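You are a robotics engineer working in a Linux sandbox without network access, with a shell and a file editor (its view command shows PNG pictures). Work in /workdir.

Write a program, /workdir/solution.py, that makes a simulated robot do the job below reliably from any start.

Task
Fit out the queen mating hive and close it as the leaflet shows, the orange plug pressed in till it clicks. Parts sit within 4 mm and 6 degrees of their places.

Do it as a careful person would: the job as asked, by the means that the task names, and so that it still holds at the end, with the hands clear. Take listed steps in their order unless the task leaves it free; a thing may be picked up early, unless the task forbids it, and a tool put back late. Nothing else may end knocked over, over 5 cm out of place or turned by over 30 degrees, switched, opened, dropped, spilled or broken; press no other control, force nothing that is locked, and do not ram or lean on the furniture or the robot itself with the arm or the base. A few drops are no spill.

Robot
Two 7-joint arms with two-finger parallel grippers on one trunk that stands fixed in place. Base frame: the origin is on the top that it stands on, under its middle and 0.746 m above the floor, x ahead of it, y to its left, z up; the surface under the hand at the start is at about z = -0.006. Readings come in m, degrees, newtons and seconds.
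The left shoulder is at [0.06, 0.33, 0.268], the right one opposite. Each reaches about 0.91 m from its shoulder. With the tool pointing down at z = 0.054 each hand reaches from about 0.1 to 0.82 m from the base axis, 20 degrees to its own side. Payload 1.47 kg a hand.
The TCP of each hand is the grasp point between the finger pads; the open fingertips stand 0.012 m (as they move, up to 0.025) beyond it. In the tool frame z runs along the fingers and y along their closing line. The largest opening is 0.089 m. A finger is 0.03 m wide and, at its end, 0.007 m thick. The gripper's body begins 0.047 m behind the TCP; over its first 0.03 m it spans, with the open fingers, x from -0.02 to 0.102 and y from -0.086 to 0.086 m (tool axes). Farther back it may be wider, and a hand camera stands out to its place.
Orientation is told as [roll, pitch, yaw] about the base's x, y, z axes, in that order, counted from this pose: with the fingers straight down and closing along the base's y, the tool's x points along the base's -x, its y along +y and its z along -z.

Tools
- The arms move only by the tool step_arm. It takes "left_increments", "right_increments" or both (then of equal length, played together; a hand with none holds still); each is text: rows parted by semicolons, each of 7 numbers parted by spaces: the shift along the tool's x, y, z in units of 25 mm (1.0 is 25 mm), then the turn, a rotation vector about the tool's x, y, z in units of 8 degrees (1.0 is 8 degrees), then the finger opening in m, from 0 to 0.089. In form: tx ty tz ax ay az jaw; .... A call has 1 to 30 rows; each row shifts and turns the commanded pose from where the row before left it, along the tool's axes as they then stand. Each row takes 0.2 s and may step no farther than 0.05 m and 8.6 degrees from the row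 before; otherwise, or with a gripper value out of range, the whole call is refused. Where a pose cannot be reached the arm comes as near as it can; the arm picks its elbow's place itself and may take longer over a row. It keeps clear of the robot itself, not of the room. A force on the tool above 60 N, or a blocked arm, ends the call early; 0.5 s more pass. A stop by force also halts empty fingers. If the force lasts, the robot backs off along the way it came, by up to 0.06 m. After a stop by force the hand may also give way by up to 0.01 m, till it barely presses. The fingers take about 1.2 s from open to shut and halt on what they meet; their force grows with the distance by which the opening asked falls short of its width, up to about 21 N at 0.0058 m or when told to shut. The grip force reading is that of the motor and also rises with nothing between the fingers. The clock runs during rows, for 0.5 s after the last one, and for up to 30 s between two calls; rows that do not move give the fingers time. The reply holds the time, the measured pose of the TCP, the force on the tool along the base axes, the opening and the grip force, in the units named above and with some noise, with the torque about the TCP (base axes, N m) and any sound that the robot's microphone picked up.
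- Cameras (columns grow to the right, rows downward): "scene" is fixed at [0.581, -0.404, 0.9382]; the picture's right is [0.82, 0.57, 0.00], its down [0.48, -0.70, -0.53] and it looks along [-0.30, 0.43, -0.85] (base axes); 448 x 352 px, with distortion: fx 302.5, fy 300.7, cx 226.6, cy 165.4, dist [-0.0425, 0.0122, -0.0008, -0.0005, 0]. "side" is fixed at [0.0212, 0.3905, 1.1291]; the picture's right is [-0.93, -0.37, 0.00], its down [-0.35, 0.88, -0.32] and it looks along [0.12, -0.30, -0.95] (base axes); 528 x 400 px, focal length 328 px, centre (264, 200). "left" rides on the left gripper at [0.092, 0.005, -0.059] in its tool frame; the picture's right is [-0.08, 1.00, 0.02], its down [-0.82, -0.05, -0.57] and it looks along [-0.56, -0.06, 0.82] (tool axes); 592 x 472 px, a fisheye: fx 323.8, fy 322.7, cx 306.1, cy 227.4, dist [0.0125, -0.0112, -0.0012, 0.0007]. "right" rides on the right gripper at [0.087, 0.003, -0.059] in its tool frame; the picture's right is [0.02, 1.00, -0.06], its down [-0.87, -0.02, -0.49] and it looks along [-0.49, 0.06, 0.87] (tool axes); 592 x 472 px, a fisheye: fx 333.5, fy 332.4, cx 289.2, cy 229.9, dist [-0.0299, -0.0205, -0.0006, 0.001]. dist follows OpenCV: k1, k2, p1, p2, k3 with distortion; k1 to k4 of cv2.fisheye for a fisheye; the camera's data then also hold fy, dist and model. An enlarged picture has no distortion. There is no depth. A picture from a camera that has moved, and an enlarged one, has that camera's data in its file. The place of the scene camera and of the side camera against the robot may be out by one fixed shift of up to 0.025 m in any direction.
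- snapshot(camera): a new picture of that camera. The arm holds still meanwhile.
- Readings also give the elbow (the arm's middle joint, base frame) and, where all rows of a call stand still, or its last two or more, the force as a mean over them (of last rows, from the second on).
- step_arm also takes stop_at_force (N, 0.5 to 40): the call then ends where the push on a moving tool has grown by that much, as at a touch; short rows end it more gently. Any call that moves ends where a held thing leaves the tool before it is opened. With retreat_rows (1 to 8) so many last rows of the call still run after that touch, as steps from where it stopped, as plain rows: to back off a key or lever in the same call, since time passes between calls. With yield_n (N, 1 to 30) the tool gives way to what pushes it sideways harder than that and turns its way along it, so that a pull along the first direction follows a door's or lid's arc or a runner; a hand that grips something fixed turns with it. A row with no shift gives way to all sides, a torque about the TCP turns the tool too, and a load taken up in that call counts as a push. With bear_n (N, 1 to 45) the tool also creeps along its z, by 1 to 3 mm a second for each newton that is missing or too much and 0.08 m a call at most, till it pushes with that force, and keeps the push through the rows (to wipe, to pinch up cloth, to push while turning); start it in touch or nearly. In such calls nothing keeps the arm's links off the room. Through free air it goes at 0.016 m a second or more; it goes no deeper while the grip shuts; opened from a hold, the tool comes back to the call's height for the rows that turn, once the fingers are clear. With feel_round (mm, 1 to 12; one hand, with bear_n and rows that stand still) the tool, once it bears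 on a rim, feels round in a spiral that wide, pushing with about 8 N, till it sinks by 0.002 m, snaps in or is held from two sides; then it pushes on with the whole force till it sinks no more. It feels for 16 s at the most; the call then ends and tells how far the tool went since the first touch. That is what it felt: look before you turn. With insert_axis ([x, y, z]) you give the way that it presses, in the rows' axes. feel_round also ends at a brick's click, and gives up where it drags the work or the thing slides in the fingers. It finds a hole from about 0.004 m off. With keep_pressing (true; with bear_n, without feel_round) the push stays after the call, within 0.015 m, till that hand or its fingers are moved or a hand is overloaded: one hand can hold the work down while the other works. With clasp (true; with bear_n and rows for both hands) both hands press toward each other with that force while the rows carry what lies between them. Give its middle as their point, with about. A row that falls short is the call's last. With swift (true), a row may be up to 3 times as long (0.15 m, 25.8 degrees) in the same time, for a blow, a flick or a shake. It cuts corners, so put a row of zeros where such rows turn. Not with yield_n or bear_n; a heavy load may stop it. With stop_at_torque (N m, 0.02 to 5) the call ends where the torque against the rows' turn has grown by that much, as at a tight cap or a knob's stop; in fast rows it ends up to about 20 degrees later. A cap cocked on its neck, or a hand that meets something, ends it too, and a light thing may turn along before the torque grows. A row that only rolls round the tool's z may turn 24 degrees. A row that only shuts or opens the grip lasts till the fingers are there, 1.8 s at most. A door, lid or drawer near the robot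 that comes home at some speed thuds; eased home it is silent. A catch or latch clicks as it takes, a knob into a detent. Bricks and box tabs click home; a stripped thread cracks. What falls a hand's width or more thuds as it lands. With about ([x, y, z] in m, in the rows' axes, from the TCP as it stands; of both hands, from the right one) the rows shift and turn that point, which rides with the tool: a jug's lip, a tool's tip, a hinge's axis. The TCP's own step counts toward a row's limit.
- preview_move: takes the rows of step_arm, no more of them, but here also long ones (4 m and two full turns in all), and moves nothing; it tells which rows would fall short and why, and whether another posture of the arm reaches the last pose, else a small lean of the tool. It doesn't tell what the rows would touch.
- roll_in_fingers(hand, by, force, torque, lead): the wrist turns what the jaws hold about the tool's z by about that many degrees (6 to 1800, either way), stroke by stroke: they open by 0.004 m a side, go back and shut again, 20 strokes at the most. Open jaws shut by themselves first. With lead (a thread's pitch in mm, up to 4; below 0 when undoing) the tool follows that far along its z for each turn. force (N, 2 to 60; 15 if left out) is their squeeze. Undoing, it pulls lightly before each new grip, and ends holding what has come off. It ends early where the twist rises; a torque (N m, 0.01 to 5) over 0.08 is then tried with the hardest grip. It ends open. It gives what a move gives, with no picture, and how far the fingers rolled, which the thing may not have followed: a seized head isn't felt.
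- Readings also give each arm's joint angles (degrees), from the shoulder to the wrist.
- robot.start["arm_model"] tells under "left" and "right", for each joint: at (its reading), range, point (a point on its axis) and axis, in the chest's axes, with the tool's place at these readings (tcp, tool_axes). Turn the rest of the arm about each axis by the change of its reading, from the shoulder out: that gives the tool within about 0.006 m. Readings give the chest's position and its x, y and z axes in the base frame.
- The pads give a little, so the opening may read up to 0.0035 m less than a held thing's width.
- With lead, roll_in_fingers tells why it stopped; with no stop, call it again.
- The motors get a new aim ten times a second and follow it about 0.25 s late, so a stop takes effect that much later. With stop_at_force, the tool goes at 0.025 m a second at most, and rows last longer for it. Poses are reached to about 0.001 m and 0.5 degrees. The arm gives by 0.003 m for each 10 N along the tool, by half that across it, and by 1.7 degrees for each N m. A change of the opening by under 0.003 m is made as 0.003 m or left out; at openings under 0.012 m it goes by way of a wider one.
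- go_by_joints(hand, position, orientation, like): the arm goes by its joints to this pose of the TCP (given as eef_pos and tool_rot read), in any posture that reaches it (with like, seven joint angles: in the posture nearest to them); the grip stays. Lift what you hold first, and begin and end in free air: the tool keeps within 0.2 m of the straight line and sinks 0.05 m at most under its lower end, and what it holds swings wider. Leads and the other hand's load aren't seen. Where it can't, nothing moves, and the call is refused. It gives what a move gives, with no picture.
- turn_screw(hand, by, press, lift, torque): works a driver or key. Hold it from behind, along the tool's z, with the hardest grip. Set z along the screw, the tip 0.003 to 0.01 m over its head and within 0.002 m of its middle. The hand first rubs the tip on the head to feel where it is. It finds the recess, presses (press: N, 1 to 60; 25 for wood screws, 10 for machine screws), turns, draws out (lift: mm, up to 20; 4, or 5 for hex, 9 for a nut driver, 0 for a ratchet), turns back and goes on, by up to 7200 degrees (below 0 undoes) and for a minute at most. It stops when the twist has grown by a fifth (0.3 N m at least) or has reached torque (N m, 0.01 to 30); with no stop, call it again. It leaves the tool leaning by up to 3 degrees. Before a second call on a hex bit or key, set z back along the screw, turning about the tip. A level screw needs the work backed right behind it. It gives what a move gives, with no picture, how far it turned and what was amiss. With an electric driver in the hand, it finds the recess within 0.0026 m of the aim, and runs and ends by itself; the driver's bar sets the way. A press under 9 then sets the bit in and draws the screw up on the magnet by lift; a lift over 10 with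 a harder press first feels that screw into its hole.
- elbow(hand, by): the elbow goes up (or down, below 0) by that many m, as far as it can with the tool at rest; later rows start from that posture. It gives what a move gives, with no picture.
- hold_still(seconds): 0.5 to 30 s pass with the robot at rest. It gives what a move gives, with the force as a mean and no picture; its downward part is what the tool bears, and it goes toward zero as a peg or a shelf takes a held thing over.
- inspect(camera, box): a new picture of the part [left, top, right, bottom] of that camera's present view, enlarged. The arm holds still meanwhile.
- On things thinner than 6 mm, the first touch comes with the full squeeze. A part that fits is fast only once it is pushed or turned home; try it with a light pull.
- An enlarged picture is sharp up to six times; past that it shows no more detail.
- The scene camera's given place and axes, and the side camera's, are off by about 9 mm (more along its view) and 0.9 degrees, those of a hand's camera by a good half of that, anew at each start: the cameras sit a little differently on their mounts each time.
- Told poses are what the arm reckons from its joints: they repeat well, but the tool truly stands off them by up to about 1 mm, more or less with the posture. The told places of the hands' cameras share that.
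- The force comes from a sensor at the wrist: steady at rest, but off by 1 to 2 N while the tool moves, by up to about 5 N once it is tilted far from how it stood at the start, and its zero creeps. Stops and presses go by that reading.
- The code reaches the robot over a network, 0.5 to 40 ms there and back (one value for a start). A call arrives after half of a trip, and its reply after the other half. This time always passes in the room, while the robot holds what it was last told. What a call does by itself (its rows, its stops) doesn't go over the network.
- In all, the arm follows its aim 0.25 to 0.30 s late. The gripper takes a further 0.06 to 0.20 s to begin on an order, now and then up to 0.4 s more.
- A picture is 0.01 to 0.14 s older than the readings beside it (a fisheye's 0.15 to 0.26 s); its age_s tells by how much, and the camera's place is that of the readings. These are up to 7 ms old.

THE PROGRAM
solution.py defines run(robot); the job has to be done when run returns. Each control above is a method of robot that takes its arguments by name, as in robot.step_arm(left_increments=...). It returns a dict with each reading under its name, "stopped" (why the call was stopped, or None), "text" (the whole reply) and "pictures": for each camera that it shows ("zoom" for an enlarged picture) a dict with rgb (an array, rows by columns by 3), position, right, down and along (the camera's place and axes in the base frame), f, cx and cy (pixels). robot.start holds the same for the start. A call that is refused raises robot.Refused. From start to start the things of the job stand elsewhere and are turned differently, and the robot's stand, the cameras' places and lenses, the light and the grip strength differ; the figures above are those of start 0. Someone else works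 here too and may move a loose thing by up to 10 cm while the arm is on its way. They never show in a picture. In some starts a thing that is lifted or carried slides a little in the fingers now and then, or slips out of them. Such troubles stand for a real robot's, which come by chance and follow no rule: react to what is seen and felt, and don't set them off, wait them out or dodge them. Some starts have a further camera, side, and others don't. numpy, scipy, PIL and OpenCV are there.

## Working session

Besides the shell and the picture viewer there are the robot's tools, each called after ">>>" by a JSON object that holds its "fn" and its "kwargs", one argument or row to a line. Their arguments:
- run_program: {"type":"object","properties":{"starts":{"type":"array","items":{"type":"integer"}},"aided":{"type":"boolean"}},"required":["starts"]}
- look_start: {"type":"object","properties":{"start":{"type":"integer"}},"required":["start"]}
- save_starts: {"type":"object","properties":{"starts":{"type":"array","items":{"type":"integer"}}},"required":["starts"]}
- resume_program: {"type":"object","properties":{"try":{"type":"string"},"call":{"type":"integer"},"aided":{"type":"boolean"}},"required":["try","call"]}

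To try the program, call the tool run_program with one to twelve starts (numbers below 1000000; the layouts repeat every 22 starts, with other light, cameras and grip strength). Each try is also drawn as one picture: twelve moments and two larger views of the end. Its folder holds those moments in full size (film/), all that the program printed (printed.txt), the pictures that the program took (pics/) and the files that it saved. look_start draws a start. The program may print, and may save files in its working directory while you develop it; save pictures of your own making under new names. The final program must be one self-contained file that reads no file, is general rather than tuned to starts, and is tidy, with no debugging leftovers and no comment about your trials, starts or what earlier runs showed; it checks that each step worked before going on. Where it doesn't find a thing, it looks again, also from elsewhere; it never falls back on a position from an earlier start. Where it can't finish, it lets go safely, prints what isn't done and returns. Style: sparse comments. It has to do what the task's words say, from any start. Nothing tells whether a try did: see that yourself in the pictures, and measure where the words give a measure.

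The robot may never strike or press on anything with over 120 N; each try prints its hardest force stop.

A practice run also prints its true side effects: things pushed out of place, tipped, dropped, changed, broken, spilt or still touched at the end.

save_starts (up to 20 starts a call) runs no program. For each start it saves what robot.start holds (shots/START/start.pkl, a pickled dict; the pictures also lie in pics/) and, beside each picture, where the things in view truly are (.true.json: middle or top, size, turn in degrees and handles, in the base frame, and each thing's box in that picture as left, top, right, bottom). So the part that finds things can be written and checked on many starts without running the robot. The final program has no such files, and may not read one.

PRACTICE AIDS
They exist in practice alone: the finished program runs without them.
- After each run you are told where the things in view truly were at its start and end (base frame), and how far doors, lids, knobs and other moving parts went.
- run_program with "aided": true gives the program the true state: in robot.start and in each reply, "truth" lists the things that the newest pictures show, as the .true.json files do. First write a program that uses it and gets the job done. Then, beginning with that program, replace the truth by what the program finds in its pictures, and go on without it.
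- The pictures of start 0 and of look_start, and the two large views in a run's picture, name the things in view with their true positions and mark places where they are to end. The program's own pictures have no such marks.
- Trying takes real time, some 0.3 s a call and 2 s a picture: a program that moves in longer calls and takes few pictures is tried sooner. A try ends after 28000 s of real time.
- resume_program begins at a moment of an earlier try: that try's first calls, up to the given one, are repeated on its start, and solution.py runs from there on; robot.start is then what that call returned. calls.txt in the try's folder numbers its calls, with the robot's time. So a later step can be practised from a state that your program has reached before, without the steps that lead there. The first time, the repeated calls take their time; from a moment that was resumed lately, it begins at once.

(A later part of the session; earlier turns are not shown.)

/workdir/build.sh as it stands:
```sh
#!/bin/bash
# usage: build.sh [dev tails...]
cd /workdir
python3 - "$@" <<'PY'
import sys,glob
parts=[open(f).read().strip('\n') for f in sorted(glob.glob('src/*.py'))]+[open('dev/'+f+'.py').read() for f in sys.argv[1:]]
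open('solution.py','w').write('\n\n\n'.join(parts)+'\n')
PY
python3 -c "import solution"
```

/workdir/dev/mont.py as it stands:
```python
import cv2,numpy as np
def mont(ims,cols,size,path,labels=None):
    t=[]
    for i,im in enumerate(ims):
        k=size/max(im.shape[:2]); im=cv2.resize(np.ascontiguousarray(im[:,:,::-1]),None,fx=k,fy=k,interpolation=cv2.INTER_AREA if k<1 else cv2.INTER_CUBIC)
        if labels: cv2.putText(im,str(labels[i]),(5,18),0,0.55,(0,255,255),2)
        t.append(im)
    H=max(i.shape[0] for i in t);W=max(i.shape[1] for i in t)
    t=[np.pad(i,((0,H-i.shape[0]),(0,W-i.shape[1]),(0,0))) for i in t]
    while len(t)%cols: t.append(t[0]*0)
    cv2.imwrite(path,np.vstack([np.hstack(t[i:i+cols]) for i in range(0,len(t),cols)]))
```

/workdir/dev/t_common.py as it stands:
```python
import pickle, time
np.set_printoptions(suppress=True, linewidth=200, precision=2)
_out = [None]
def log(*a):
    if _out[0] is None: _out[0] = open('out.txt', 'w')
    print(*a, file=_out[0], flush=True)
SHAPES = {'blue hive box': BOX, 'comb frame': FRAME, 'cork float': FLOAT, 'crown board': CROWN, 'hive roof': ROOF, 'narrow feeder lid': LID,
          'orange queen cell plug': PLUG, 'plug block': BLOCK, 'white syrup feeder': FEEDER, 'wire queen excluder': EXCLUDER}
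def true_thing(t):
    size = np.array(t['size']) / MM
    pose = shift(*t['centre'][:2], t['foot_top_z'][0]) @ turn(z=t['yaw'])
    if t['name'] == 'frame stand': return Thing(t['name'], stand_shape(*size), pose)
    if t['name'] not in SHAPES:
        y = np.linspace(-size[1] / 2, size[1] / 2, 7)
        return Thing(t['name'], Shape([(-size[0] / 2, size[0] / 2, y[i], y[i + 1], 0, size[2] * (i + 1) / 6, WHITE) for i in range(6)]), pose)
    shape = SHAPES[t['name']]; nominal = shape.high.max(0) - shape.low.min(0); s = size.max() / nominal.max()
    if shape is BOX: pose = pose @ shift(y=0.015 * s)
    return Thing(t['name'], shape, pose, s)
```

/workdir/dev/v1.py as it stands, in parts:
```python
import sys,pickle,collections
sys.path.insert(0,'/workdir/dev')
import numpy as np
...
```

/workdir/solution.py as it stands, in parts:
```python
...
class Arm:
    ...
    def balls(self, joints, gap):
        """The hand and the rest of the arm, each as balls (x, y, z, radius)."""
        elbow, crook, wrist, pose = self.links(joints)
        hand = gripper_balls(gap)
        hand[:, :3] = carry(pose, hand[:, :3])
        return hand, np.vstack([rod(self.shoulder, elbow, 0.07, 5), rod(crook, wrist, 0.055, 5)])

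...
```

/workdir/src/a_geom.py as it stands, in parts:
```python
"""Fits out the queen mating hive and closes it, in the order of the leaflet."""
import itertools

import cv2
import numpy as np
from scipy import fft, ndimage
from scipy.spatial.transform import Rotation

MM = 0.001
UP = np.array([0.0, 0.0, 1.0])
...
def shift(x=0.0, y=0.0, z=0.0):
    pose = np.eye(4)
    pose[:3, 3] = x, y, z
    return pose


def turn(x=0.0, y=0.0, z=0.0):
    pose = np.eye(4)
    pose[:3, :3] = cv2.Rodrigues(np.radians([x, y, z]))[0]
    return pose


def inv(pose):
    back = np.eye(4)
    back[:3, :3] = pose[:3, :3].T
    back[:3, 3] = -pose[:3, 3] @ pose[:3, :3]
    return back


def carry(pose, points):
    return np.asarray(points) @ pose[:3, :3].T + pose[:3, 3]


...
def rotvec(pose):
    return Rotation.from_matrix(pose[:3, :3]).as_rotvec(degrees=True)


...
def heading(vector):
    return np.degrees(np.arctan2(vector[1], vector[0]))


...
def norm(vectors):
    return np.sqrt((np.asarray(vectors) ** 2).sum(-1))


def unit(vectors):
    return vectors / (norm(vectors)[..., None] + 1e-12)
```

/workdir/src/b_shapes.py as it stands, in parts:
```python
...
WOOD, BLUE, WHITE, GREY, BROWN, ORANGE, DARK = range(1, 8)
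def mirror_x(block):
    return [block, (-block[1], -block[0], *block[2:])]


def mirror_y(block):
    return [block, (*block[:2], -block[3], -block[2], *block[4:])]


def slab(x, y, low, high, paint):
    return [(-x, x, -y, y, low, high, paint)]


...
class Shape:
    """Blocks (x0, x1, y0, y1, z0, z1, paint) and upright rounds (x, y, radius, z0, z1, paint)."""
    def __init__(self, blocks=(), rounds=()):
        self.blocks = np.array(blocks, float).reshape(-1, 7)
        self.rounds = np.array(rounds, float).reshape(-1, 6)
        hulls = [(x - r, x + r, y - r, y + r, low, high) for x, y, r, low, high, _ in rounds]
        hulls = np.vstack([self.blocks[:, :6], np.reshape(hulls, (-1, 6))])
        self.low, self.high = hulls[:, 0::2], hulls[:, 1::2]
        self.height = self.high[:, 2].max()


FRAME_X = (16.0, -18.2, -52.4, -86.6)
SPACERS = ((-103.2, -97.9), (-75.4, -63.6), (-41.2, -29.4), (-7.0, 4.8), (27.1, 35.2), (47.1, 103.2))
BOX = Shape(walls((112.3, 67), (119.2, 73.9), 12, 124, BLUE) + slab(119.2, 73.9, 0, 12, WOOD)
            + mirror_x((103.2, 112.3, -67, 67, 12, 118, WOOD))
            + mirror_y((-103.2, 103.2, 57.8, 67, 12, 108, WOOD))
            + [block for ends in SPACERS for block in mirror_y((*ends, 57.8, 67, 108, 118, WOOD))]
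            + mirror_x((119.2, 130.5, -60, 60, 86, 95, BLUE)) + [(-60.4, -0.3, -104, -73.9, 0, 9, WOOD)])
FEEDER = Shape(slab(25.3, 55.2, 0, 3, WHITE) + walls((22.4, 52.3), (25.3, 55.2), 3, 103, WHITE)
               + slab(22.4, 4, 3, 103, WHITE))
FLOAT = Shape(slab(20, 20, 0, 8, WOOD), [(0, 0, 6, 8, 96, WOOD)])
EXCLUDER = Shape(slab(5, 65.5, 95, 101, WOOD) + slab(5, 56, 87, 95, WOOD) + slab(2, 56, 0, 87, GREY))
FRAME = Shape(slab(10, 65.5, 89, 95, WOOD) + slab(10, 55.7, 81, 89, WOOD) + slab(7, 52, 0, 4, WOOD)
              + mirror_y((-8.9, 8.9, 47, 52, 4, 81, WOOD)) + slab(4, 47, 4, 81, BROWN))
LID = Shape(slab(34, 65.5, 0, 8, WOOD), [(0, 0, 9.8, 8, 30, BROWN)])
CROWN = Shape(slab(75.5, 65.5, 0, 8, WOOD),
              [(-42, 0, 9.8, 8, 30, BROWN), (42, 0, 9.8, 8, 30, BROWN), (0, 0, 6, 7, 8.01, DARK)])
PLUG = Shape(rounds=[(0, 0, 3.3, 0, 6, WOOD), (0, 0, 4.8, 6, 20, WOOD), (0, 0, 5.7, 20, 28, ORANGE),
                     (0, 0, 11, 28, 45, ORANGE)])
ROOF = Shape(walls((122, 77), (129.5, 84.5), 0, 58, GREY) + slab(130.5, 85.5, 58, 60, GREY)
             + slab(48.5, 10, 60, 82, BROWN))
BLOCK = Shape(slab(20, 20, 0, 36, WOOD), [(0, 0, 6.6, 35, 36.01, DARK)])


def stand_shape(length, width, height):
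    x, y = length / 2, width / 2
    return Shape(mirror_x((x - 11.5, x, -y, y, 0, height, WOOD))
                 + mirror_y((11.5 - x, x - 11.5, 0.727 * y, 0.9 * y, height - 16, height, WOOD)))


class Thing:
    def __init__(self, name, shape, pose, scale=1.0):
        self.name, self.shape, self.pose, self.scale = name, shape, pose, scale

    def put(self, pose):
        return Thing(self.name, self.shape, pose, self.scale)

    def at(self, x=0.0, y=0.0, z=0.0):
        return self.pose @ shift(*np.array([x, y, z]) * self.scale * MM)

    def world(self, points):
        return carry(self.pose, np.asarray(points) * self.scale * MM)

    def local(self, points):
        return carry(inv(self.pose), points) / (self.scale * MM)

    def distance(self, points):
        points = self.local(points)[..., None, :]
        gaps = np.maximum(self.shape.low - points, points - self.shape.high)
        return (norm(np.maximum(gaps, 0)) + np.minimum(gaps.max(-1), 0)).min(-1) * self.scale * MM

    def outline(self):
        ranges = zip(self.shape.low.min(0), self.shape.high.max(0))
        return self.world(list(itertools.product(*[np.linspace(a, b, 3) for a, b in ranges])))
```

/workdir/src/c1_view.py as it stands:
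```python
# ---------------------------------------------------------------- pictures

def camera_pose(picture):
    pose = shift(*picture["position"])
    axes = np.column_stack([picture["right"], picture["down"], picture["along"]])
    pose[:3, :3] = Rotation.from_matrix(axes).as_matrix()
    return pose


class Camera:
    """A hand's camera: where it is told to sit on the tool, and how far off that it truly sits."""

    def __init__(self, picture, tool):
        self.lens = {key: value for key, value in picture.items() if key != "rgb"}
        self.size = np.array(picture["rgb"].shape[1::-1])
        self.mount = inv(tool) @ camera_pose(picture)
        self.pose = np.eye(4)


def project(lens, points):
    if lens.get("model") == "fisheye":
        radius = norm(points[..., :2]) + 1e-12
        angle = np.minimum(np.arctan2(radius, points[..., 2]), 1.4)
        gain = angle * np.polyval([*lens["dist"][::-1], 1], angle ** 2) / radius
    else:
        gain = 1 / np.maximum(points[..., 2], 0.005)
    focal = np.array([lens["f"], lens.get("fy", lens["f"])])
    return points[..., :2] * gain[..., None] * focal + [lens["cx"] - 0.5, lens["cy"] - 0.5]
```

View /workdir/view/a.png

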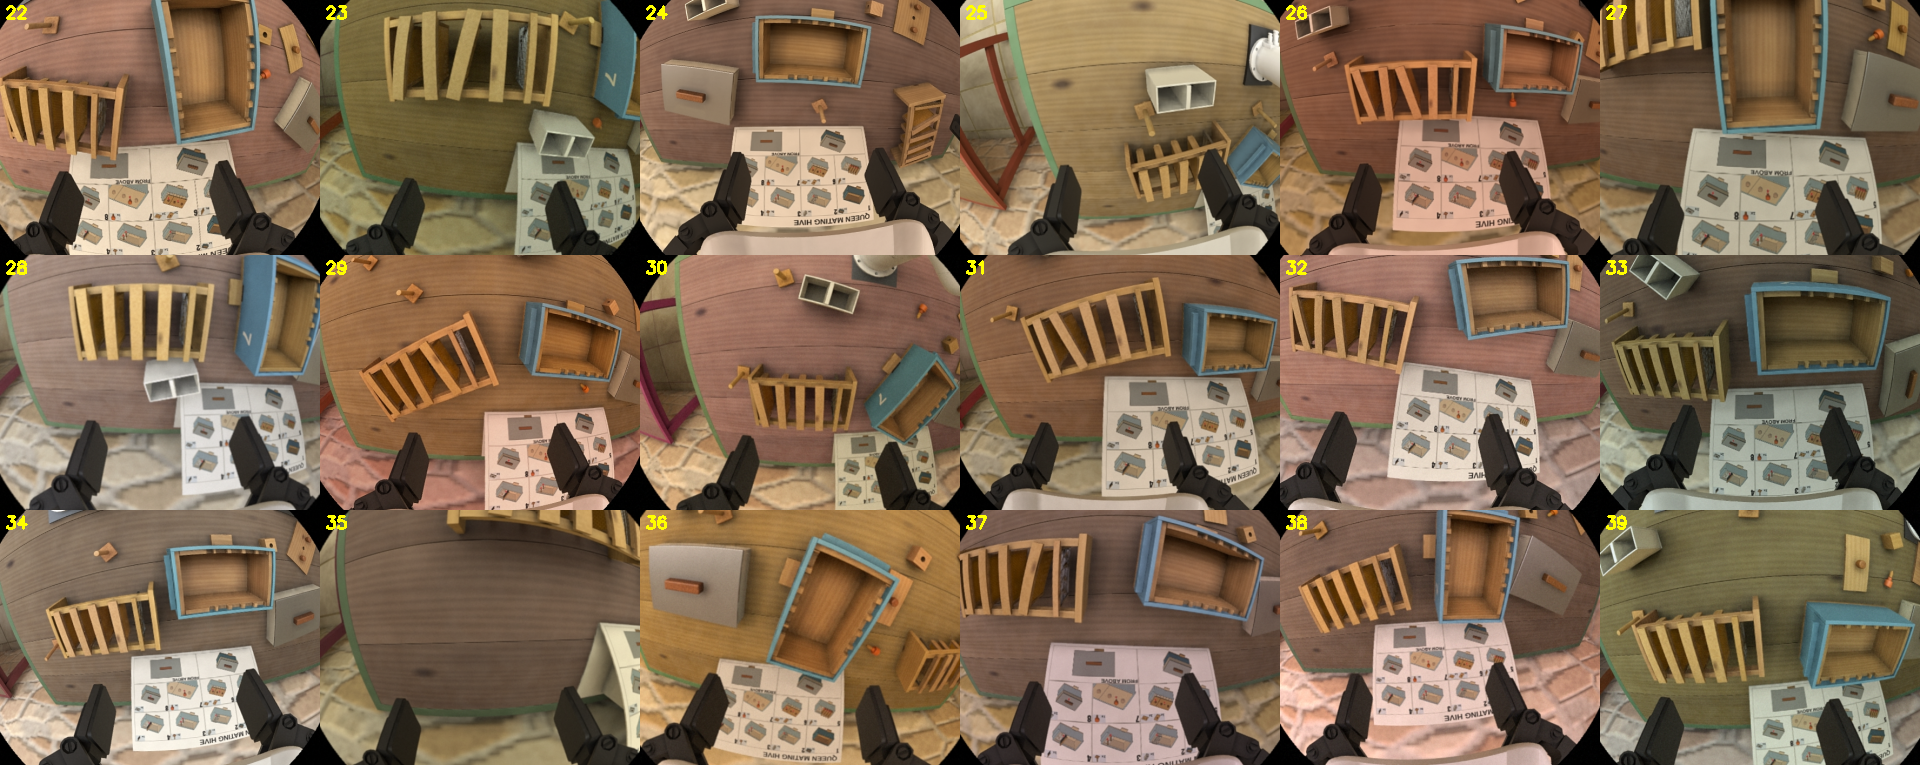

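```bash
cd /workdir && python3 - <<'E'
s=open('src/a_geom.py').read()
s=s.replace('''import itertools

import cv2
import numpy as np
from scipy import fft, ndimage
''','''import itertools
from functools import cached_property

import cv2
import numpy as np
from scipy import ndimage, optimize
''')
open('src/a_geom.py','w').write(s)
s=open('src/b_shapes.py').read()
s=s.replace('''        self.height = self.high[:, 2].max()
''','''        self.height = self.high[:, 2].max()

    def paint(self, points):
        inside = ((points[:, None] > self.blocks[:, 0:6:2]) & (points[:, None] < self.blocks[:, 1:6:2])).all(-1)
        return (inside * self.blocks[:, 6]).max(1)

    @cached_property
    def creases(self):
        """Points along the outer edges and the borders of paints, each with its direction."""
        found = []
        for block, axis, (i, j) in itertools.product(self.blocks, range(3), np.ndindex(2, 2)):
            low, size, (along, u, v) = block[0:6:2], block[1:6:2] - block[0:6:2], np.roll(np.eye(3), -axis, 0)
            count = max(1, int(size[axis] / 3))
            points = low + size * (np.outer((np.arange(count) + 0.5) / count, along) + i * u + j * v)
            out_u, out_v = (2 * i - 1) * 0.2 * u, (2 * j - 1) * 0.2 * v
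            ahead, *beside = (self.paint(points + a * out_u + b * out_v) for a, b in ((1, 1), (1, -1), (-1, 1)))
            shows = ((np.min(beside, 0) == 0) & (np.max(beside, 0) != block[6]) & (ahead != block[6]))
            found.append(np.hstack([points, np.tile(along, (count, 1))])[shows])
        for x, y, radius, low, high, _ in self.rounds:
            angles = np.linspace(0, 2 * np.pi, int(3 * radius), endpoint=False)
            ring = np.column_stack([np.cos(angles), np.sin(angles), 0 * angles])
            found += [np.hstack([radius * ring + [x, y, z], np.cross(UP, ring)]) for z in (low, high)]
        return np.vstack(found)

    def edges(self, eye):
        found = [self.creases]
        for x, y, radius, low, high, _ in self.rounds:
            swing = np.degrees(np.arccos(min(1, radius / (norm(eye[:2] - [x, y]) + 1e-6))))
            for side in (swing, -swing):
                foot = radius * turn(z=heading(eye[:2] - [x, y]) + side)[:2, 0] + [x, y]
                found.append(np.reshape([(*foot, z, *UP) for z in np.arange(low + 1.5, high - 1, 2)], (-1, 6)))
        return np.vstack(found)

    def hides(self, eye, points):
        rays = points - eye + 1e-9
        near, far = (self.low + 0.2 - eye) / rays[:, None], (self.high - 0.2 - eye) / rays[:, None]
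        enter, leave = np.minimum(near, far).max(-1), np.maximum(near, far).min(-1)
        for i, (x, y, radius, *_) in enumerate(self.rounds, len(self.blocks)):
            start, length = eye[:2] - [x, y], norm(rays[:, :2])
            middle = -rays[:, :2] @ start / length ** 2
            half = np.sqrt(np.maximum((radius - 0.2) ** 2 - start @ start + (middle * length) ** 2, 0)) / length
            enter[:, i], leave[:, i] = np.maximum(enter[:, i], middle - half), np.minimum(leave[:, i], middle + half)
        return ((enter < leave) & (enter < 1) & (leave > 0)).any(1)
''')
s=s.replace('''BLOCK = Shape(slab(20, 20, 0, 36, WOOD), [(0, 0, 6.6, 35, 36.01, DARK)])


def stand_shape(length, width, height):
    x, y = length / 2, width / 2
    return Shape(mirror_x((x - 11.5, x, -y, y, 0, height, WOOD))
                 + mirror_y((11.5 - x, x - 11.5, 0.727 * y, 0.9 * y, height - 16, height, WOOD)))
''','''BLOCK = Shape(slab(20, 19, 0, 38, WOOD))
STAND = Shape(mirror_x((125.5, 137, -77, 77, 0, 100, WOOD)) + mirror_y((-125.5, 125.5, 56, 69.3, 84, 100, WOOD)))
''')
i=s.index('class Thing:')
s=s[:i]+'''class Thing:
    def __init__(self, name, shape, pose, scale=1.0):
        self.name, self.shape, self.pose, self.scale = name, shape, pose, scale * np.ones(3)
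        self.score = self.sureness = 0.0

    def put(self, pose):
        return Thing(self.name, self.shape, pose, self.scale)

    def at(self, x=0.0, y=0.0, z=0.0):
        return self.pose @ shift(*np.array([x, y, z]) * self.scale * MM)

    def world(self, points):
        return carry(self.pose, np.asarray(points) * self.scale * MM)

    def local(self, points):
        return carry(inv(self.pose), points) / (self.scale * MM)

    @property
    def middle(self):
        return self.world((0, 0, self.shape.height / 2))

    def distance(self, points):
        points = self.local(points)[..., None, :]
        gaps = np.maximum(self.shape.low - points, points - self.shape.high) * self.scale * MM
        return (norm(np.maximum(gaps, 0)) + np.minimum(gaps.max(-1), 0)).min(-1)

    def outline(self):
        ranges = zip(self.shape.low.min(0), self.shape.high.max(0))
        return self.world(list(itertools.product(*[np.linspace(a, b, 3) for a, b in ranges])))

    def edges(self, eye, others=()):
        """The edge points that show from the eye, and their directions."""
        edges = self.shape.edges(self.local(eye))
        points, along = self.world(edges[:, :3]), edges[:, 3:] @ self.pose[:3, :3].T
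        for thing in (self, *others):
            rays, towards = unit(points - eye), unit(thing.middle - eye)
            hidden = rays @ towards > (unit(thing.outline() - eye) @ towards).min()
            hidden[hidden] = thing.shape.hides(thing.local(eye), thing.local(points[hidden]))
            points, along = points[~hidden], along[~hidden]
        return points, along
'''
open('src/b_shapes.py','w').write(s)
s=open('src/c1_view.py').read()
s+='''

class View:
    """A picture from a hand's camera; balls are the robot's parts that may be in the way."""

    def __init__(self, camera, picture, balls):
        self.camera, self.lens, self.told = camera, picture, camera_pose(picture)
        rgb = cv2.GaussianBlur(picture["rgb"].astype(np.float32), (0, 0), 0.7)
        self.tone = rgb + 1.5 * (rgb - rgb.mean(2, keepdims=True))
        self.sight = np.where(ndimage.minimum_filter(rgb.max(2), 7, mode="constant") > 4, 9, 0).astype(np.float32)
        centres = carry(inv(self.pose), balls[:, :3])
        angles = np.linspace(0, 2 * np.pi, 16)[:, None]
        for centre, radius in sorted(zip(centres, balls[:, 3] + 0.004), key=lambda ball: -norm(ball[0])):
            if centre[2] > radius:
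                across = unit(np.cross(centre, [0, 1, 0]))
                ring = centre + radius * (np.cos(angles) * across + np.sin(angles) * np.cross(unit(centre), across))
                cv2.fillConvexPoly(self.sight, project(picture, ring).astype(np.int32), norm(centre) - radius)

    @property
    def pose(self):
        return self.told @ self.camera.pose

    @property
    def eye(self):
        return self.pose[:3, 3]

    def pixels(self, points):
        return project(self.lens, carry(inv(self.pose), points)).astype(np.float32)

    def shows(self, points, pixels):
        columns, rows = np.moveaxis(np.clip(pixels, 0, np.array(self.sight.shape[::-1]) - 1).astype(int), -1, 0)
        return self.sight[rows, columns] > norm(points - self.eye)

    def edges_near(self, thing, others, reach):
        """For each edge point in sight: its normal, the size of a pixel there, and the picture's edges beside it."""
        points, along = thing.edges(self.eye, others)
        pixels, normals = self.pixels(points), np.cross(unit(points - self.eye), along)
        keep = self.shows(points, pixels) & (norm(normals) > 0.3)
        if keep.sum() < 6:
            return None
        points, along, pixels, normals = points[keep], along[keep], pixels[keep], unit(normals[keep])
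        along = unit(self.pixels(points + MM * along) - pixels)
        across = along[:, ::-1] * [1, -1]
        size = MM / ((self.pixels(points + MM * normals) - pixels) * across).sum(1)
        count = int(min(reach / np.median(np.abs(size)), 80)) + 5
        steps = np.arange(-count - 0.5, count + 1)
        lines = [cv2.remap(self.tone, (pixels[:, None] + steps[:, None] * across[:, None] + side * along[:, None])
                           .astype(np.float32), None, cv2.INTER_LINEAR, borderMode=cv2.BORDER_REPLICATE)
                 for side in (-1.5, 0, 1.5)]
        light = lines[1].mean((1, 2))[:, None] + 30
        slope, aslant = norm(np.diff(sum(lines), axis=1)) / 3 / light, (lines[2] - lines[0])
        aslant = norm(aslant[:, 1:-2] + aslant[:, 2:-1]) / 6 / light
        before, here, after = slope[:, :-2], slope[:, 1:-1], slope[:, 2:]
        strength = np.maximum(here - 1.5 * aslant - 0.004, 0) * (here > before) * (here >= after)
        offsets = np.arange(1 - count, count) + (after - before) / np.maximum(4 * here - 2 * before - 2 * after, 1e-6)
        best = np.argsort(-strength, 1)[:, :3 + count // 6]
        strength, offsets = np.take_along_axis(strength, best, 1), np.take_along_axis(offsets, best, 1)
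        return points, normals, np.abs(size), offsets * size[:, None], strength / (strength + 0.025)
'''
open('src/c1_view.py','w').write(s)
E
cat > src/c2_find.py <<'E'
# ---------------------------------------------------------------- finding things

def nudged(thing, frame, change):
    """The thing shifted (mm) and turned (degrees) in the frame's axes, and stretched (percent) along its own."""
    pose = frame @ shift(*change[:3] * MM) @ turn(*change[3:6]) @ inv(frame) @ thing.pose
    return Thing(thing.name, thing.shape, pose, thing.scale * (1 + change[6:] / 100))


def evidence(thing, frame, views, others, reach):
    """Per edge point: how a nudge moves it, the size of a pixel, and the offsets and strengths of nearby edges."""
    found = [edges for edges in (view.edges_near(thing, others, reach * MM) for view in views) if edges]
    if not found:
        return None
    points, normals, size = (np.concatenate([edges[i] for edges in found]) for i in range(3))
    most = max(edges[3].shape[1] for edges in found)
    offsets, strength = (np.vstack([np.pad(edges[i], ((0, 0), (0, most - edges[i].shape[1]))) for edges in found])
                         for i in (3, 4))
    push = normals @ frame[:3, :3]
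    moves = np.hstack([push, np.radians(np.cross(carry(inv(frame), points) / MM, push)),
                       thing.local(points) * (normals @ thing.pose[:3, :3]) / 100])
    return moves, size / MM, offsets / MM, strength


def best_nudge(moves, size, offsets, strength, spread, reach):
    """A random search for the nudge that lays most points on edges."""
    random = np.random.default_rng(0)
    some = random.permutation(len(moves))[:400]
    slack = np.maximum(size[some], reach / 12)
    step = np.median(slack) / 2
    grid = np.arange(-reach, reach + step, step)
    table = (strength[some, :, None] * np.exp(-0.5 * ((offsets[some, :, None] - grid) / slack[:, None, None]) ** 2))
    table = table.max(1)
    trials = np.vstack([0 * spread, random.uniform(-1, 1, (1000, 9)) * spread])
    for _ in range(7):
        cells = np.clip(np.rint((trials @ moves[some].T + reach) / step).astype(int), 0, len(grid) - 1)
        best = trials[np.argsort(-table[np.arange(len(some)), cells].sum(1))[:20]]
        noise = random.normal(size=(400, 9)) * random.choice([0, 0.1, 0.1, 0.4], (400, 9))
        trials = np.vstack([best, np.clip(np.repeat(best, 20, 0) + noise * spread, -spread, spread)])
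    return best[0]


def fit(thing, views, spread, others=(), frame=None):
    """Lays the thing on its edges in the views; spread is the largest nudge that it may need."""
    frame = shift(*thing.middle) if frame is None else frame
    spread = np.pad(spread, (0, 9 - len(spread))) + 1e-4
    radius = norm(thing.outline() - frame[:3, 3]).mean() / MM
    reach = spread[:3].max() + radius * (np.radians(spread[3:6].max()) + spread[6:].max() / 200)
    total = np.zeros(9)
    for stage in range(3):
        found = evidence(thing, frame, views, others, reach)
        if found is None:
            return thing.put(thing.pose)
        moves, size, offsets, strength = found
        change = best_nudge(*found, spread, reach) if stage == 0 else np.zeros(9)
        noise = np.hypot(0.6 * size, 0.3)
        for slack in np.linspace(reach / 12, 0, 6):
            misses = offsets - (moves @ change)[:, None]
            match = strength * np.exp(-0.5 * (misses / np.hypot(noise, slack)[:, None]) ** 2)
            miss, match = np.take_along_axis(misses, match.argmax(1)[:, None], 1)[:, 0], match.max(1)
            weighted = moves.T * match / (10 * (noise ** 2 + slack ** 2))
            sureness = weighted @ moves + np.diag(4 / spread ** 2)
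            change = change + np.linalg.solve(sureness, weighted @ miss - 4 * (total + change) / spread ** 2)
        thing, frame, total = nudged(thing, frame, change), frame @ shift(*change[:3] * MM), total + change
        reach = min(reach, 4)
    thing.score, thing.sureness = (match / size).sum() / (1 / size).sum() * len(size) / (len(size) + 15), sureness
    return thing


class Plan:
    """The views laid on level planes and merged, over a patch of the table."""

    def __init__(self, views, low, high, cell):
        self.views, self.cell, self.levels = views, cell, {}
        self.grid = np.stack(np.meshgrid(*(np.arange(a, b, cell) for a, b in zip(low[:2], high[:2])), [0]), -1)[:, :, 0]

    def merged(self, height, feature):
        total, weights = 0, 0.1
        for view in self.views:
            points = self.grid + height * UP
            pixels, steep = view.pixels(points), unit(view.eye - points)[..., 2]
            blur = 0.5 * self.cell * view.lens["f"] / max(view.eye[2] - height, 0.1)
            tone = cv2.remap(cv2.GaussianBlur(view.tone, (0, 0), blur), pixels, None, cv2.INTER_LINEAR)
            weight = (view.shows(points, pixels) * steep ** 4)[..., None]
            total, weights = total + weight * feature(tone), weights + weight
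        return (total / weights).astype(np.float32)

    def edges(self, height):
        """The edges at this height, each as the cosine and sine of twice its direction."""
        def directions(tone):
            dy, dx = np.gradient(tone, axis=(0, 1)) / (tone.mean(2, keepdims=True) + 30)
            double = np.stack([(dy ** 2 - dx ** 2).sum(2), -2 * (dx * dy).sum(2)], -1)
            return double / (norm(double)[..., None] + 0.05 ** 2)

        level = round(height / self.cell)
        if level not in self.levels:
            self.levels[level] = self.merged(level * self.cell, directions)
        return self.levels[level]

    def guesses(self, thing, turns):
        """The thing slid and turned to where its top edges match best, the best first."""
        points, along = thing.edges(thing.middle + [0.001, 0.002, 30])
        points, along = points - thing.middle * [1, 1, 0], along[:, 0] + 1j * along[:, 1]
        layers, left = [], np.abs(along) > 0.9
        while len(layers) < 3 and left.sum() > 0.08 * len(points):
            near = np.abs(points[:, 2] - points[left, 2][::5, None]) < 2 * self.cell
            layers.append(near[(near & left).sum(1).argmax()] & left)
            left = left & ~layers[-1]
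        half = int(norm(points[:, :2]).max() / self.cell) + 2
        angles = np.arange(*turns, min(15, 110 / half))
        best, best_angle = np.zeros((2, *self.grid.shape[:2]), np.float32)
        for angle in angles:
            spots = np.rint(carry(turn(z=angle), points) / self.cell).astype(int) + half
            double, response = (along * np.exp(1j * np.radians(angle))) ** 2, 0
            for layer in layers:
                mask = np.zeros((2 * half + 1, 2 * half + 1, 2), np.float32)
                mask[spots[layer, 1], spots[layer, 0]] = np.column_stack([double.real, double.imag])[layer]
                edges = np.pad(self.edges(np.median(points[layer, 2])), ((half, half), (half, half), (0, 0)))
                response = response + cv2.matchTemplate(edges, mask, cv2.TM_CCORR)
            best_angle[response > best], best = angle, np.maximum(best, response)
        peaks = np.argwhere((best == ndimage.maximum_filter(best, 7)) & (best > 0))
        for row, column in sorted(peaks, key=lambda peak: -best[tuple(peak)])[:300]:
            yield thing.put(shift(*self.grid[row, column]) @ turn(z=best_angle[row, column])
                            @ shift(*-thing.middle[:2]) @ thing.pose)


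def overlap(one, other):
    """Whether two things would be in the same place."""
    return any(a.distance(b.world(b.shape.creases[::4, :3])).min() < -0.003 or a.distance(b.middle) < 0
               for a, b in ((one, other), (other, one)))


def search(plan, thing, others, spread=(5, 5, 1, 0, 0, 5), turns=(0, 180), count=6):
    """The fitted guesses that are clear of the other things, the best first."""
    guesses = (guess for guess in plan.guesses(thing, turns) if not any(overlap(guess, other) for other in others))
    found = []
    for guess in itertools.islice(guesses, count):
        views = sorted((view for view in plan.views if view.shows(guess.middle, view.pixels(guess.middle))),
                       key=lambda view: norm(view.eye - guess.middle))
        found.append(fit(guess, views[:4], spread, others))
    return sorted(found, key=lambda thing: -thing.score)
E
cat > dev/vlib.py <<'E'
import sys,pickle,time
sys.path[:0]=['/workdir','/workdir/dev']
from solution import *
from mont import mont
np.set_printoptions(suppress=True,linewidth=200,precision=2)
class Fake:
    def __init__(s,st): s.start=st
def load(path):
    d,T,st=pickle.load(open(path,'rb')); rd=dict(st); rb=Fake(st)
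    A={h:Arm(rb,h,rd) for h in('left','right')}; A['left'].other=A['right'];A['right'].other=A['left']; V=[]
    for tag,side,p,r in d:
        rd.update(r); v=View(A[side].camera,p,np.vstack([b for a in A.values() for b in a.balls(a.joints,a.gap)])); v.tag=tag; v.side=side; V.append(v)
    return V,T,A
def draw(v,things,k=2,mask=True,crop=None):
    im=v.lens['rgb'].copy()
    if mask: m=v.sight<8; im[m]=im[m]*0.7+np.array([0,0,70])
    im=cv2.resize(im,None,fx=k,fy=k,interpolation=cv2.INTER_CUBIC)
    for i,t in enumerate(things):
        p,_=t.edges(v.eye,[o for o in things if o is not t]); u=v.pixels(p); u=u[v.shows(p,u)]
        for q in u: cv2.circle(im,(int(round((q[0]+.5)*k-.5)),int(round((q[1]+.5)*k-.5))),1 if crop is not None else 2,[(255,0,255),(0,255,0),(0,0,255),(0,255,255)][i%4],-1)
    if crop is not None:
        u=v.pixels(crop.outline())*k; c=(u.min(0)+u.max(0))/2; w=int((u.max(0)-u.min(0)).max()*1.3)+20; im=cv2.getRectSubPix(im,(min(w,1400),)*2,(float(c[0]),float(c[1])))
    return im
LOGS={24:'/workdir/runs/014_start24/log.pkl',**{s:f'/workdir/runs/015_start{s}/log.pkl' for s in (22,25,27,30,31,34,36,37,41)}}
E
python3 - <<'E'
s=open('/workdir/dev/t_common.py').read()
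s=s.replace("return Thing(t['name'], stand_shape(*size), pose)","return Thing(t['name'], STAND, pose, size / [274, 154, 100])")
open('/workdir/dev/t_common.py','w').write(s)
E
./build.sh t_common && cat > dev/v2.py <<'E'
from vlib import *
for s,p in LOGS.items():
    V,T,A=load(p); S=[v for v in V if v.tag=='survey']; tb=true_thing([t for t in T if 'box' in t['name']][0])
    t0=time.time(); plan=Plan(S,(0,-.75),(.75,.75),.005); out=[]
    for sc in (0.96,1.01,1.06):
        out+=search(plan,Thing('box',BOX,shift(z=-.005),sc),[],(8,8,8,0,0,4,3,3),count=3)
    out.sort(key=lambda t:-t.score)
    print(s,'%.1fs'%(time.time()-t0),[(round(float(o.score),2),int(norm(o.middle-tb.middle)*1000)) for o in out])
E
cd dev && python3 v2.py
```

```text
24 4.3s [(0.38, 10), (0.38, 11), (0.35, 5), (0.19, 431), (0.18, 57), (0.16, 436), (0.16, 449), (0.16, 345), (0.14, 440)]
22 4.4s [(0.35, 15), (0.35, 8), (0.29, 17), (0.2, 268), (0.18, 275), (0.18, 629), (0.18, 297), (0.17, 296), (0.14, 299)]
25 4.0s [(0.32, 2), (0.31, 13), (0.24, 13), (0.24, 363), (0.23, 367), (0.19, 355), (0.14, 308), (0.14, 297), (0.13, 362)]
27 4.3s [(0.34, 4), (0.32, 8), (0.31, 9), (0.2, 237), (0.19, 254), (0.19, 259), (0.17, 236), (0.17, 150), (0.15, 331)]
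30 4.4s [(0.45, 8), (0.45, 7), (0.31, 14), (0.19, 303), (0.19, 309), (0.19, 328), (0.19, 321), (0.16, 289), (0.15, 259)]
31 4.2s [(0.35, 11), (0.29, 10), (0.24, 313), (0.24, 10), (0.24, 314), (0.22, 299), (0.17, 342), (0.15, 231), (0.14, 234)]
34 4.2s [(0.43, 5), (0.37, 7), (0.34, 10), (0.22, 316), (0.21, 301), (0.21, 313), (0.19, 653), (0.17, 244), (0.14, 372)]
36 4.4s [(0.33, 7), (0.29, 14), (0.28, 2), (0.19, 443), (0.19, 411), (0.19, 439), (0.19, 407), (0.18, 415), (0.18, 298)]
37 4.5s [(0.36, 3), (0.32, 4), (0.23, 9), (0.21, 346), (0.19, 352), (0.19, 348), (0.16, 287), (0.16, 320), (0.15, 310)]
41 4.4s [(0.35, 10), (0.27, 4), (0.24, 10), (0.17, 298), (0.16, 318), (0.16, 289), (0.16, 316), (0.16, 286), (0.14, 380)]
```

```bash
cd /workdir && cat >> src/c2_find.py <<'E'


def colour(views, points):
    """The mean shares of red, green and blue at these points."""
    seen = [np.ones((1, 3))]
    for view in views:
        pixels = view.pixels(points)
        seen.append(cv2.remap(view.lens["rgb"], pixels[None], None, cv2.INTER_LINEAR)[0][view.shows(points, pixels)])
    return np.vstack(seen).sum(0) / np.vstack(seen).sum()


def find_box(views):
    plan = Plan(views, *TABLE_AREA, 0.005)
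    found = [box for scale in (0.96, 1.01, 1.06)
             for box in search(plan, Thing("box", BOX, shift(z=-0.005), scale), [], (8, 8, 8, 0, 0, 4, 3, 3), count=3)]
    rim = [(x, y, 124) for x in np.linspace(-115, 115, 20) for y in (-70.5, 70.5)]
    box = max(found, key=lambda box: box.score + colour(views, box.world(rim)) @ [-1, 0, 1])
    return Thing("box", BOX, box.pose, box.scale[:2].mean())


def calibrate(box, views):
    """Finds the box's place and size, and how the cameras truly sit, so that all views of it agree."""
    cameras = list(dict.fromkeys(view.camera for view in views))
    for spread in ((14, 14, 14, 1.5, 1.5, 4), (6, 6, 6, 1.5, 1.5, 2), (2, 2, 3, 1, 1, 1)):
        ways = [[fit(way, [view], spread, frame=way.at(z=110)) for view in views]
                for way in (box, box.put(box.pose @ turn(z=180)))]
        way = int(np.argmax([sum(seen.score for seen in way) for way in ways]))
        start, scale = box.pose @ turn(z=180 * way), box.scale[0]
        sightings = [(view, inv(view.pose) @ seen.at(z=110),
                      np.linalg.inv(np.linalg.cholesky(np.linalg.inv(seen.sureness)[:6, :6] + ARM_SCATTER)))
                     for view, seen in zip(views, ways[way]) if seen.score > 0.3]

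        def settle(values):
            for camera, change in zip(cameras, values[5:].reshape(-1, 6)):
                camera.pose = shift(*change[:3] * 6 * MM) @ turn(*change[3:] * 0.7)
            return Thing("box", BOX, start @ shift(*values[:3] * MM) @ turn(z=values[3]), scale + values[4] / 100)

        def misses(values):
            trial, found = settle(values), [values[5:]]
            for view, seen, weight in sightings:
                miss = inv(view.pose @ shift(*seen[:3, 3] * (trial.scale / scale - 1)) @ seen) @ trial.at(z=110)
                found.append(weight @ [*miss[:3, 3] / MM, *rotvec(miss)])
            return np.concatenate(found)

        solved = optimize.least_squares(misses, np.zeros(5 + 6 * len(cameras)), loss="soft_l1", f_scale=2)
        box = settle(solved.x)
        print(way, np.round([[s.score for s in w] for w in ways], 2).mean(1), min(s.score for s in ways[way]), np.std(solved.fun), np.abs(solved.fun).max()) #DBG
    return box
E
python3 - <<'E'
s=open('/workdir/src/c2_find.py').read()
s=s.replace('''finding things

''','''finding things

TABLE_AREA = (-0.06, -0.8), (0.8, 0.8)
ARM_SCATTER = np.diag([0.3, 0.3, 0.3, 0.08, 0.08, 0.08]) ** 2


''',1)
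open('/workdir/src/c2_find.py','w').write(s)
E
./build.sh t_common && cat > dev/v3.py <<'E'
from vlib import *
SC=np.array([1.0206,1.0551,0.9505,1.0853,0.9686,1.0369,1.0728,0.9429,1.0493,0.957,0.9522,1.0112,1.0135,1.0853,1.0499,0.9649,1.0653,1.0627,1.0389,1.0811,0.9895,1.0389])/1.0038
C={}
for s,p in LOGS.items():
    V,T,A=load(p); S=[v for v in V if v.tag=='survey']; tb=true_thing([t for t in T if 'box' in t['name']][0])
    t0=time.time(); box=find_box(S); box=calibrate(box,[v for v in V if v.tag=='box']); e=inv(tb.pose)@box.pose
    print(s,'%.1fs'%(time.time()-t0),e[:3,3]*1000,rotvec(e)[2].round(1),'scale err %.2f%%'%((box.scale[0]/SC[s%22]-1)*100),*[np.r_[a.camera.pose[:3,3]*1000,rotvec(a.camera.pose)] for a in A.values()])
    C[s]=(box.pose,box.scale,{h:a.camera.pose for h,a in A.items()})
pickle.dump(C,open('cal.pkl','wb'))
E
cd dev && python3 v3.py | awk 'NR%4!=2'
```

```text
1 [0.65 0.7 ] 0.43537737028015944 3.6208497520602494 27.0811922142568
0 [0.74 0.67] 0.6784902261376657 0.5234707516285036 2.340828493600038
24 7.8s [-0.12  0.3   0.21] 0.1 scale err -0.63% [-4.    4.92  0.1   0.13 -0.38 -0.12] [ -6.84   2.5  -14.04   0.22  -0.49  -0.17]
1 [0.68 0.75] 0.6026450505232813 3.304392600122118 27.328401927840357
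0 [0.77 0.68] 0.7385309693172021 0.5661453952362889 1.9451269538094174
22 7.9s [-0.23  0.03  0.5 ] 0.4 scale err -0.64% [ 3.61 -1.63 -6.03 -0.15 -0.2  -0.38] [7.21 4.51 3.53 0.2  0.66 0.35]
1 [0.55 0.63] 0.4587877070462754 5.087762735994185 25.034440778208474
0 [0.59 0.54] 0.4300852840213647 2.866351973672533 8.138827746870168
25 7.5s [-2.31 -0.36 -3.32] -0.0 scale err 0.21% [ 2.39  0.67 -7.43  0.59  0.16  0.24] [-5.74 -4.93 -5.91 -0.56 -0.03  0.46]
1 [0.67 0.75] 0.7028512568348062 0.5052941542359204 1.7982946112770255
0 [0.75 0.67] 0.7019906328009377 0.478102967243098 1.7595959123010962
27 8.0s [-0.28  0.15 -0.23] -0.5 scale err -0.72% [ 6.89 -6.02 -2.92  0.13  0.12 -0.38] [-2.22  1.36  3.97 -0.12 -0.03  0.11]
1 [0.66 0.74] 0.6916186757491632 0.7135410989975678 3.2473245095626266
0 [0.74 0.66] 0.692203265940202 0.7007640971245774 3.294293722649766
30 7.9s [ 0.04 -0.03 -0.06] 0.1 scale err -0.98% [-1.04 -0.07 -7.76  0.3   0.41 -0.2 ] [-1.57  0.97 -0.99 -0.28  0.66  0.32]
0 [0.74 0.67] 0.7060217736301918 0.67710344241063 2.1902744747808236
0 [0.74 0.67] 0.7066656189235758 0.6445985636204692 2.208799003940852
31 8.1s [ 0.1   0.61 -0.15] 0.3 scale err -0.49% [ 4.28 -4.8  -9.58 -0.4   0.3  -0.38] [  4.04  -0.68 -13.25  -0.6    0.38   0.26]
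1 [0.68 0.76] 0.6715886688070947 0.7608265560727843 3.3060982330652497
0 [0.76 0.68] 0.6694655803662792 0.7479592076266063 3.2830398425052287
34 7.6s [0.25 0.28 0.84] 0.3 scale err -0.68% [ 2.24  3.78 -3.92  0.36  0.09 -0.3 ] [-3.29  2.29 -2.72 -0.11  0.14 -0.2 ]
1 [0.67 0.74] 0.7060036771129816 0.3925154850460933 1.0857929072123715
0 [0.74 0.67] 0.7032516047646981 0.3739563741512634 1.0799736110837648
36 7.7s [0.59 0.61 0.04] -0.1 scale err -0.64% [-3.36  0.65  0.06  0.57  0.12  0.08] [ 6.48 -0.25  3.57  0.02  0.15  0.12]
1 [0.66 0.73] 0.6673904777678451 0.9180669724645708 3.105144362273244
0 [0.73 0.66] 0.667560651408208 0.890706843733845 3.1336321306678845
37 8.0s [-0.19  0.62  0.51] -0.4 scale err -0.70% [-2.04 -3.93 -6.43 -0.15  0.    0.13] [ 2.29  0.41 -4.09 -0.57 -0.25  0.52]
0 [0.64 0.55] 0.45258240264661725 4.44549530822014 20.604844520060553
0 [0.7  0.63] 0.6156797690556005 0.7339608893300528 2.4450100558705166
41 8.0s [ 0.42 -0.03  1.32] -0.1 scale err -0.73% [-6.15 -0.07 14.67  0.69  0.04  0.31] [-0.8   1.26 -1.41 -0.12 -0.27  0.14]
```

```bash
cd /workdir && cat > dev/v4.py <<'E'
from vlib import *
C=pickle.load(open('cal.pkl','rb')); rng=np.random.default_rng(1); R=[]
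for s,p in LOGS.items():
    if s==25: continue
    V,T,A=load(p); box=Thing('box',BOX,*C[s][:2])
    for h in A: A[h].camera.pose=C[s][2][h]
    for v in V:
        if v.tag!='box': continue
        ref=fit(box,[v],(2,2,3,1,1,1),frame=box.at(z=110))
        d=rng.uniform(-1,1,9)*[14,14,18,1,1,2,0,0,0]; b=nudged(box,box.at(z=110),d); r=[]
        for sp in ([(14,14,18,1.5,1.5,4)],[(20,20,24,1.5,1.5,3)],[(20,20,24,1.5,1.5,3),(9,9,14,1.5,1.5,2)]):
            f=b;t0=time.time()
            for q in sp: f=fit(f,[v],q,frame=f.at(z=110))
            r+=[norm(f.at(z=110)[:3,3]-ref.at(z=110)[:3,3])*1000,f.score/ref.score,time.time()-t0]
        R.append(r)
R=np.array(R); print((R[:,0::3]>1).mean(0),(R[:,0::3]>.2).mean(0),R[:,2::3].mean(0)); print(R[(R[:,0::3]>1).any(1)])
E
cd dev && python3 v4.py
```

```text
[0.02 0.02 0.01] [0.03 0.03 0.02] [0.06 0.06 0.11]
[[1.69 0.88 0.06 1.67 0.88 0.06 0.04 0.99 0.11]
 [1.93 0.88 0.06 1.86 0.87 0.06 2.1  0.9  0.12]]
```

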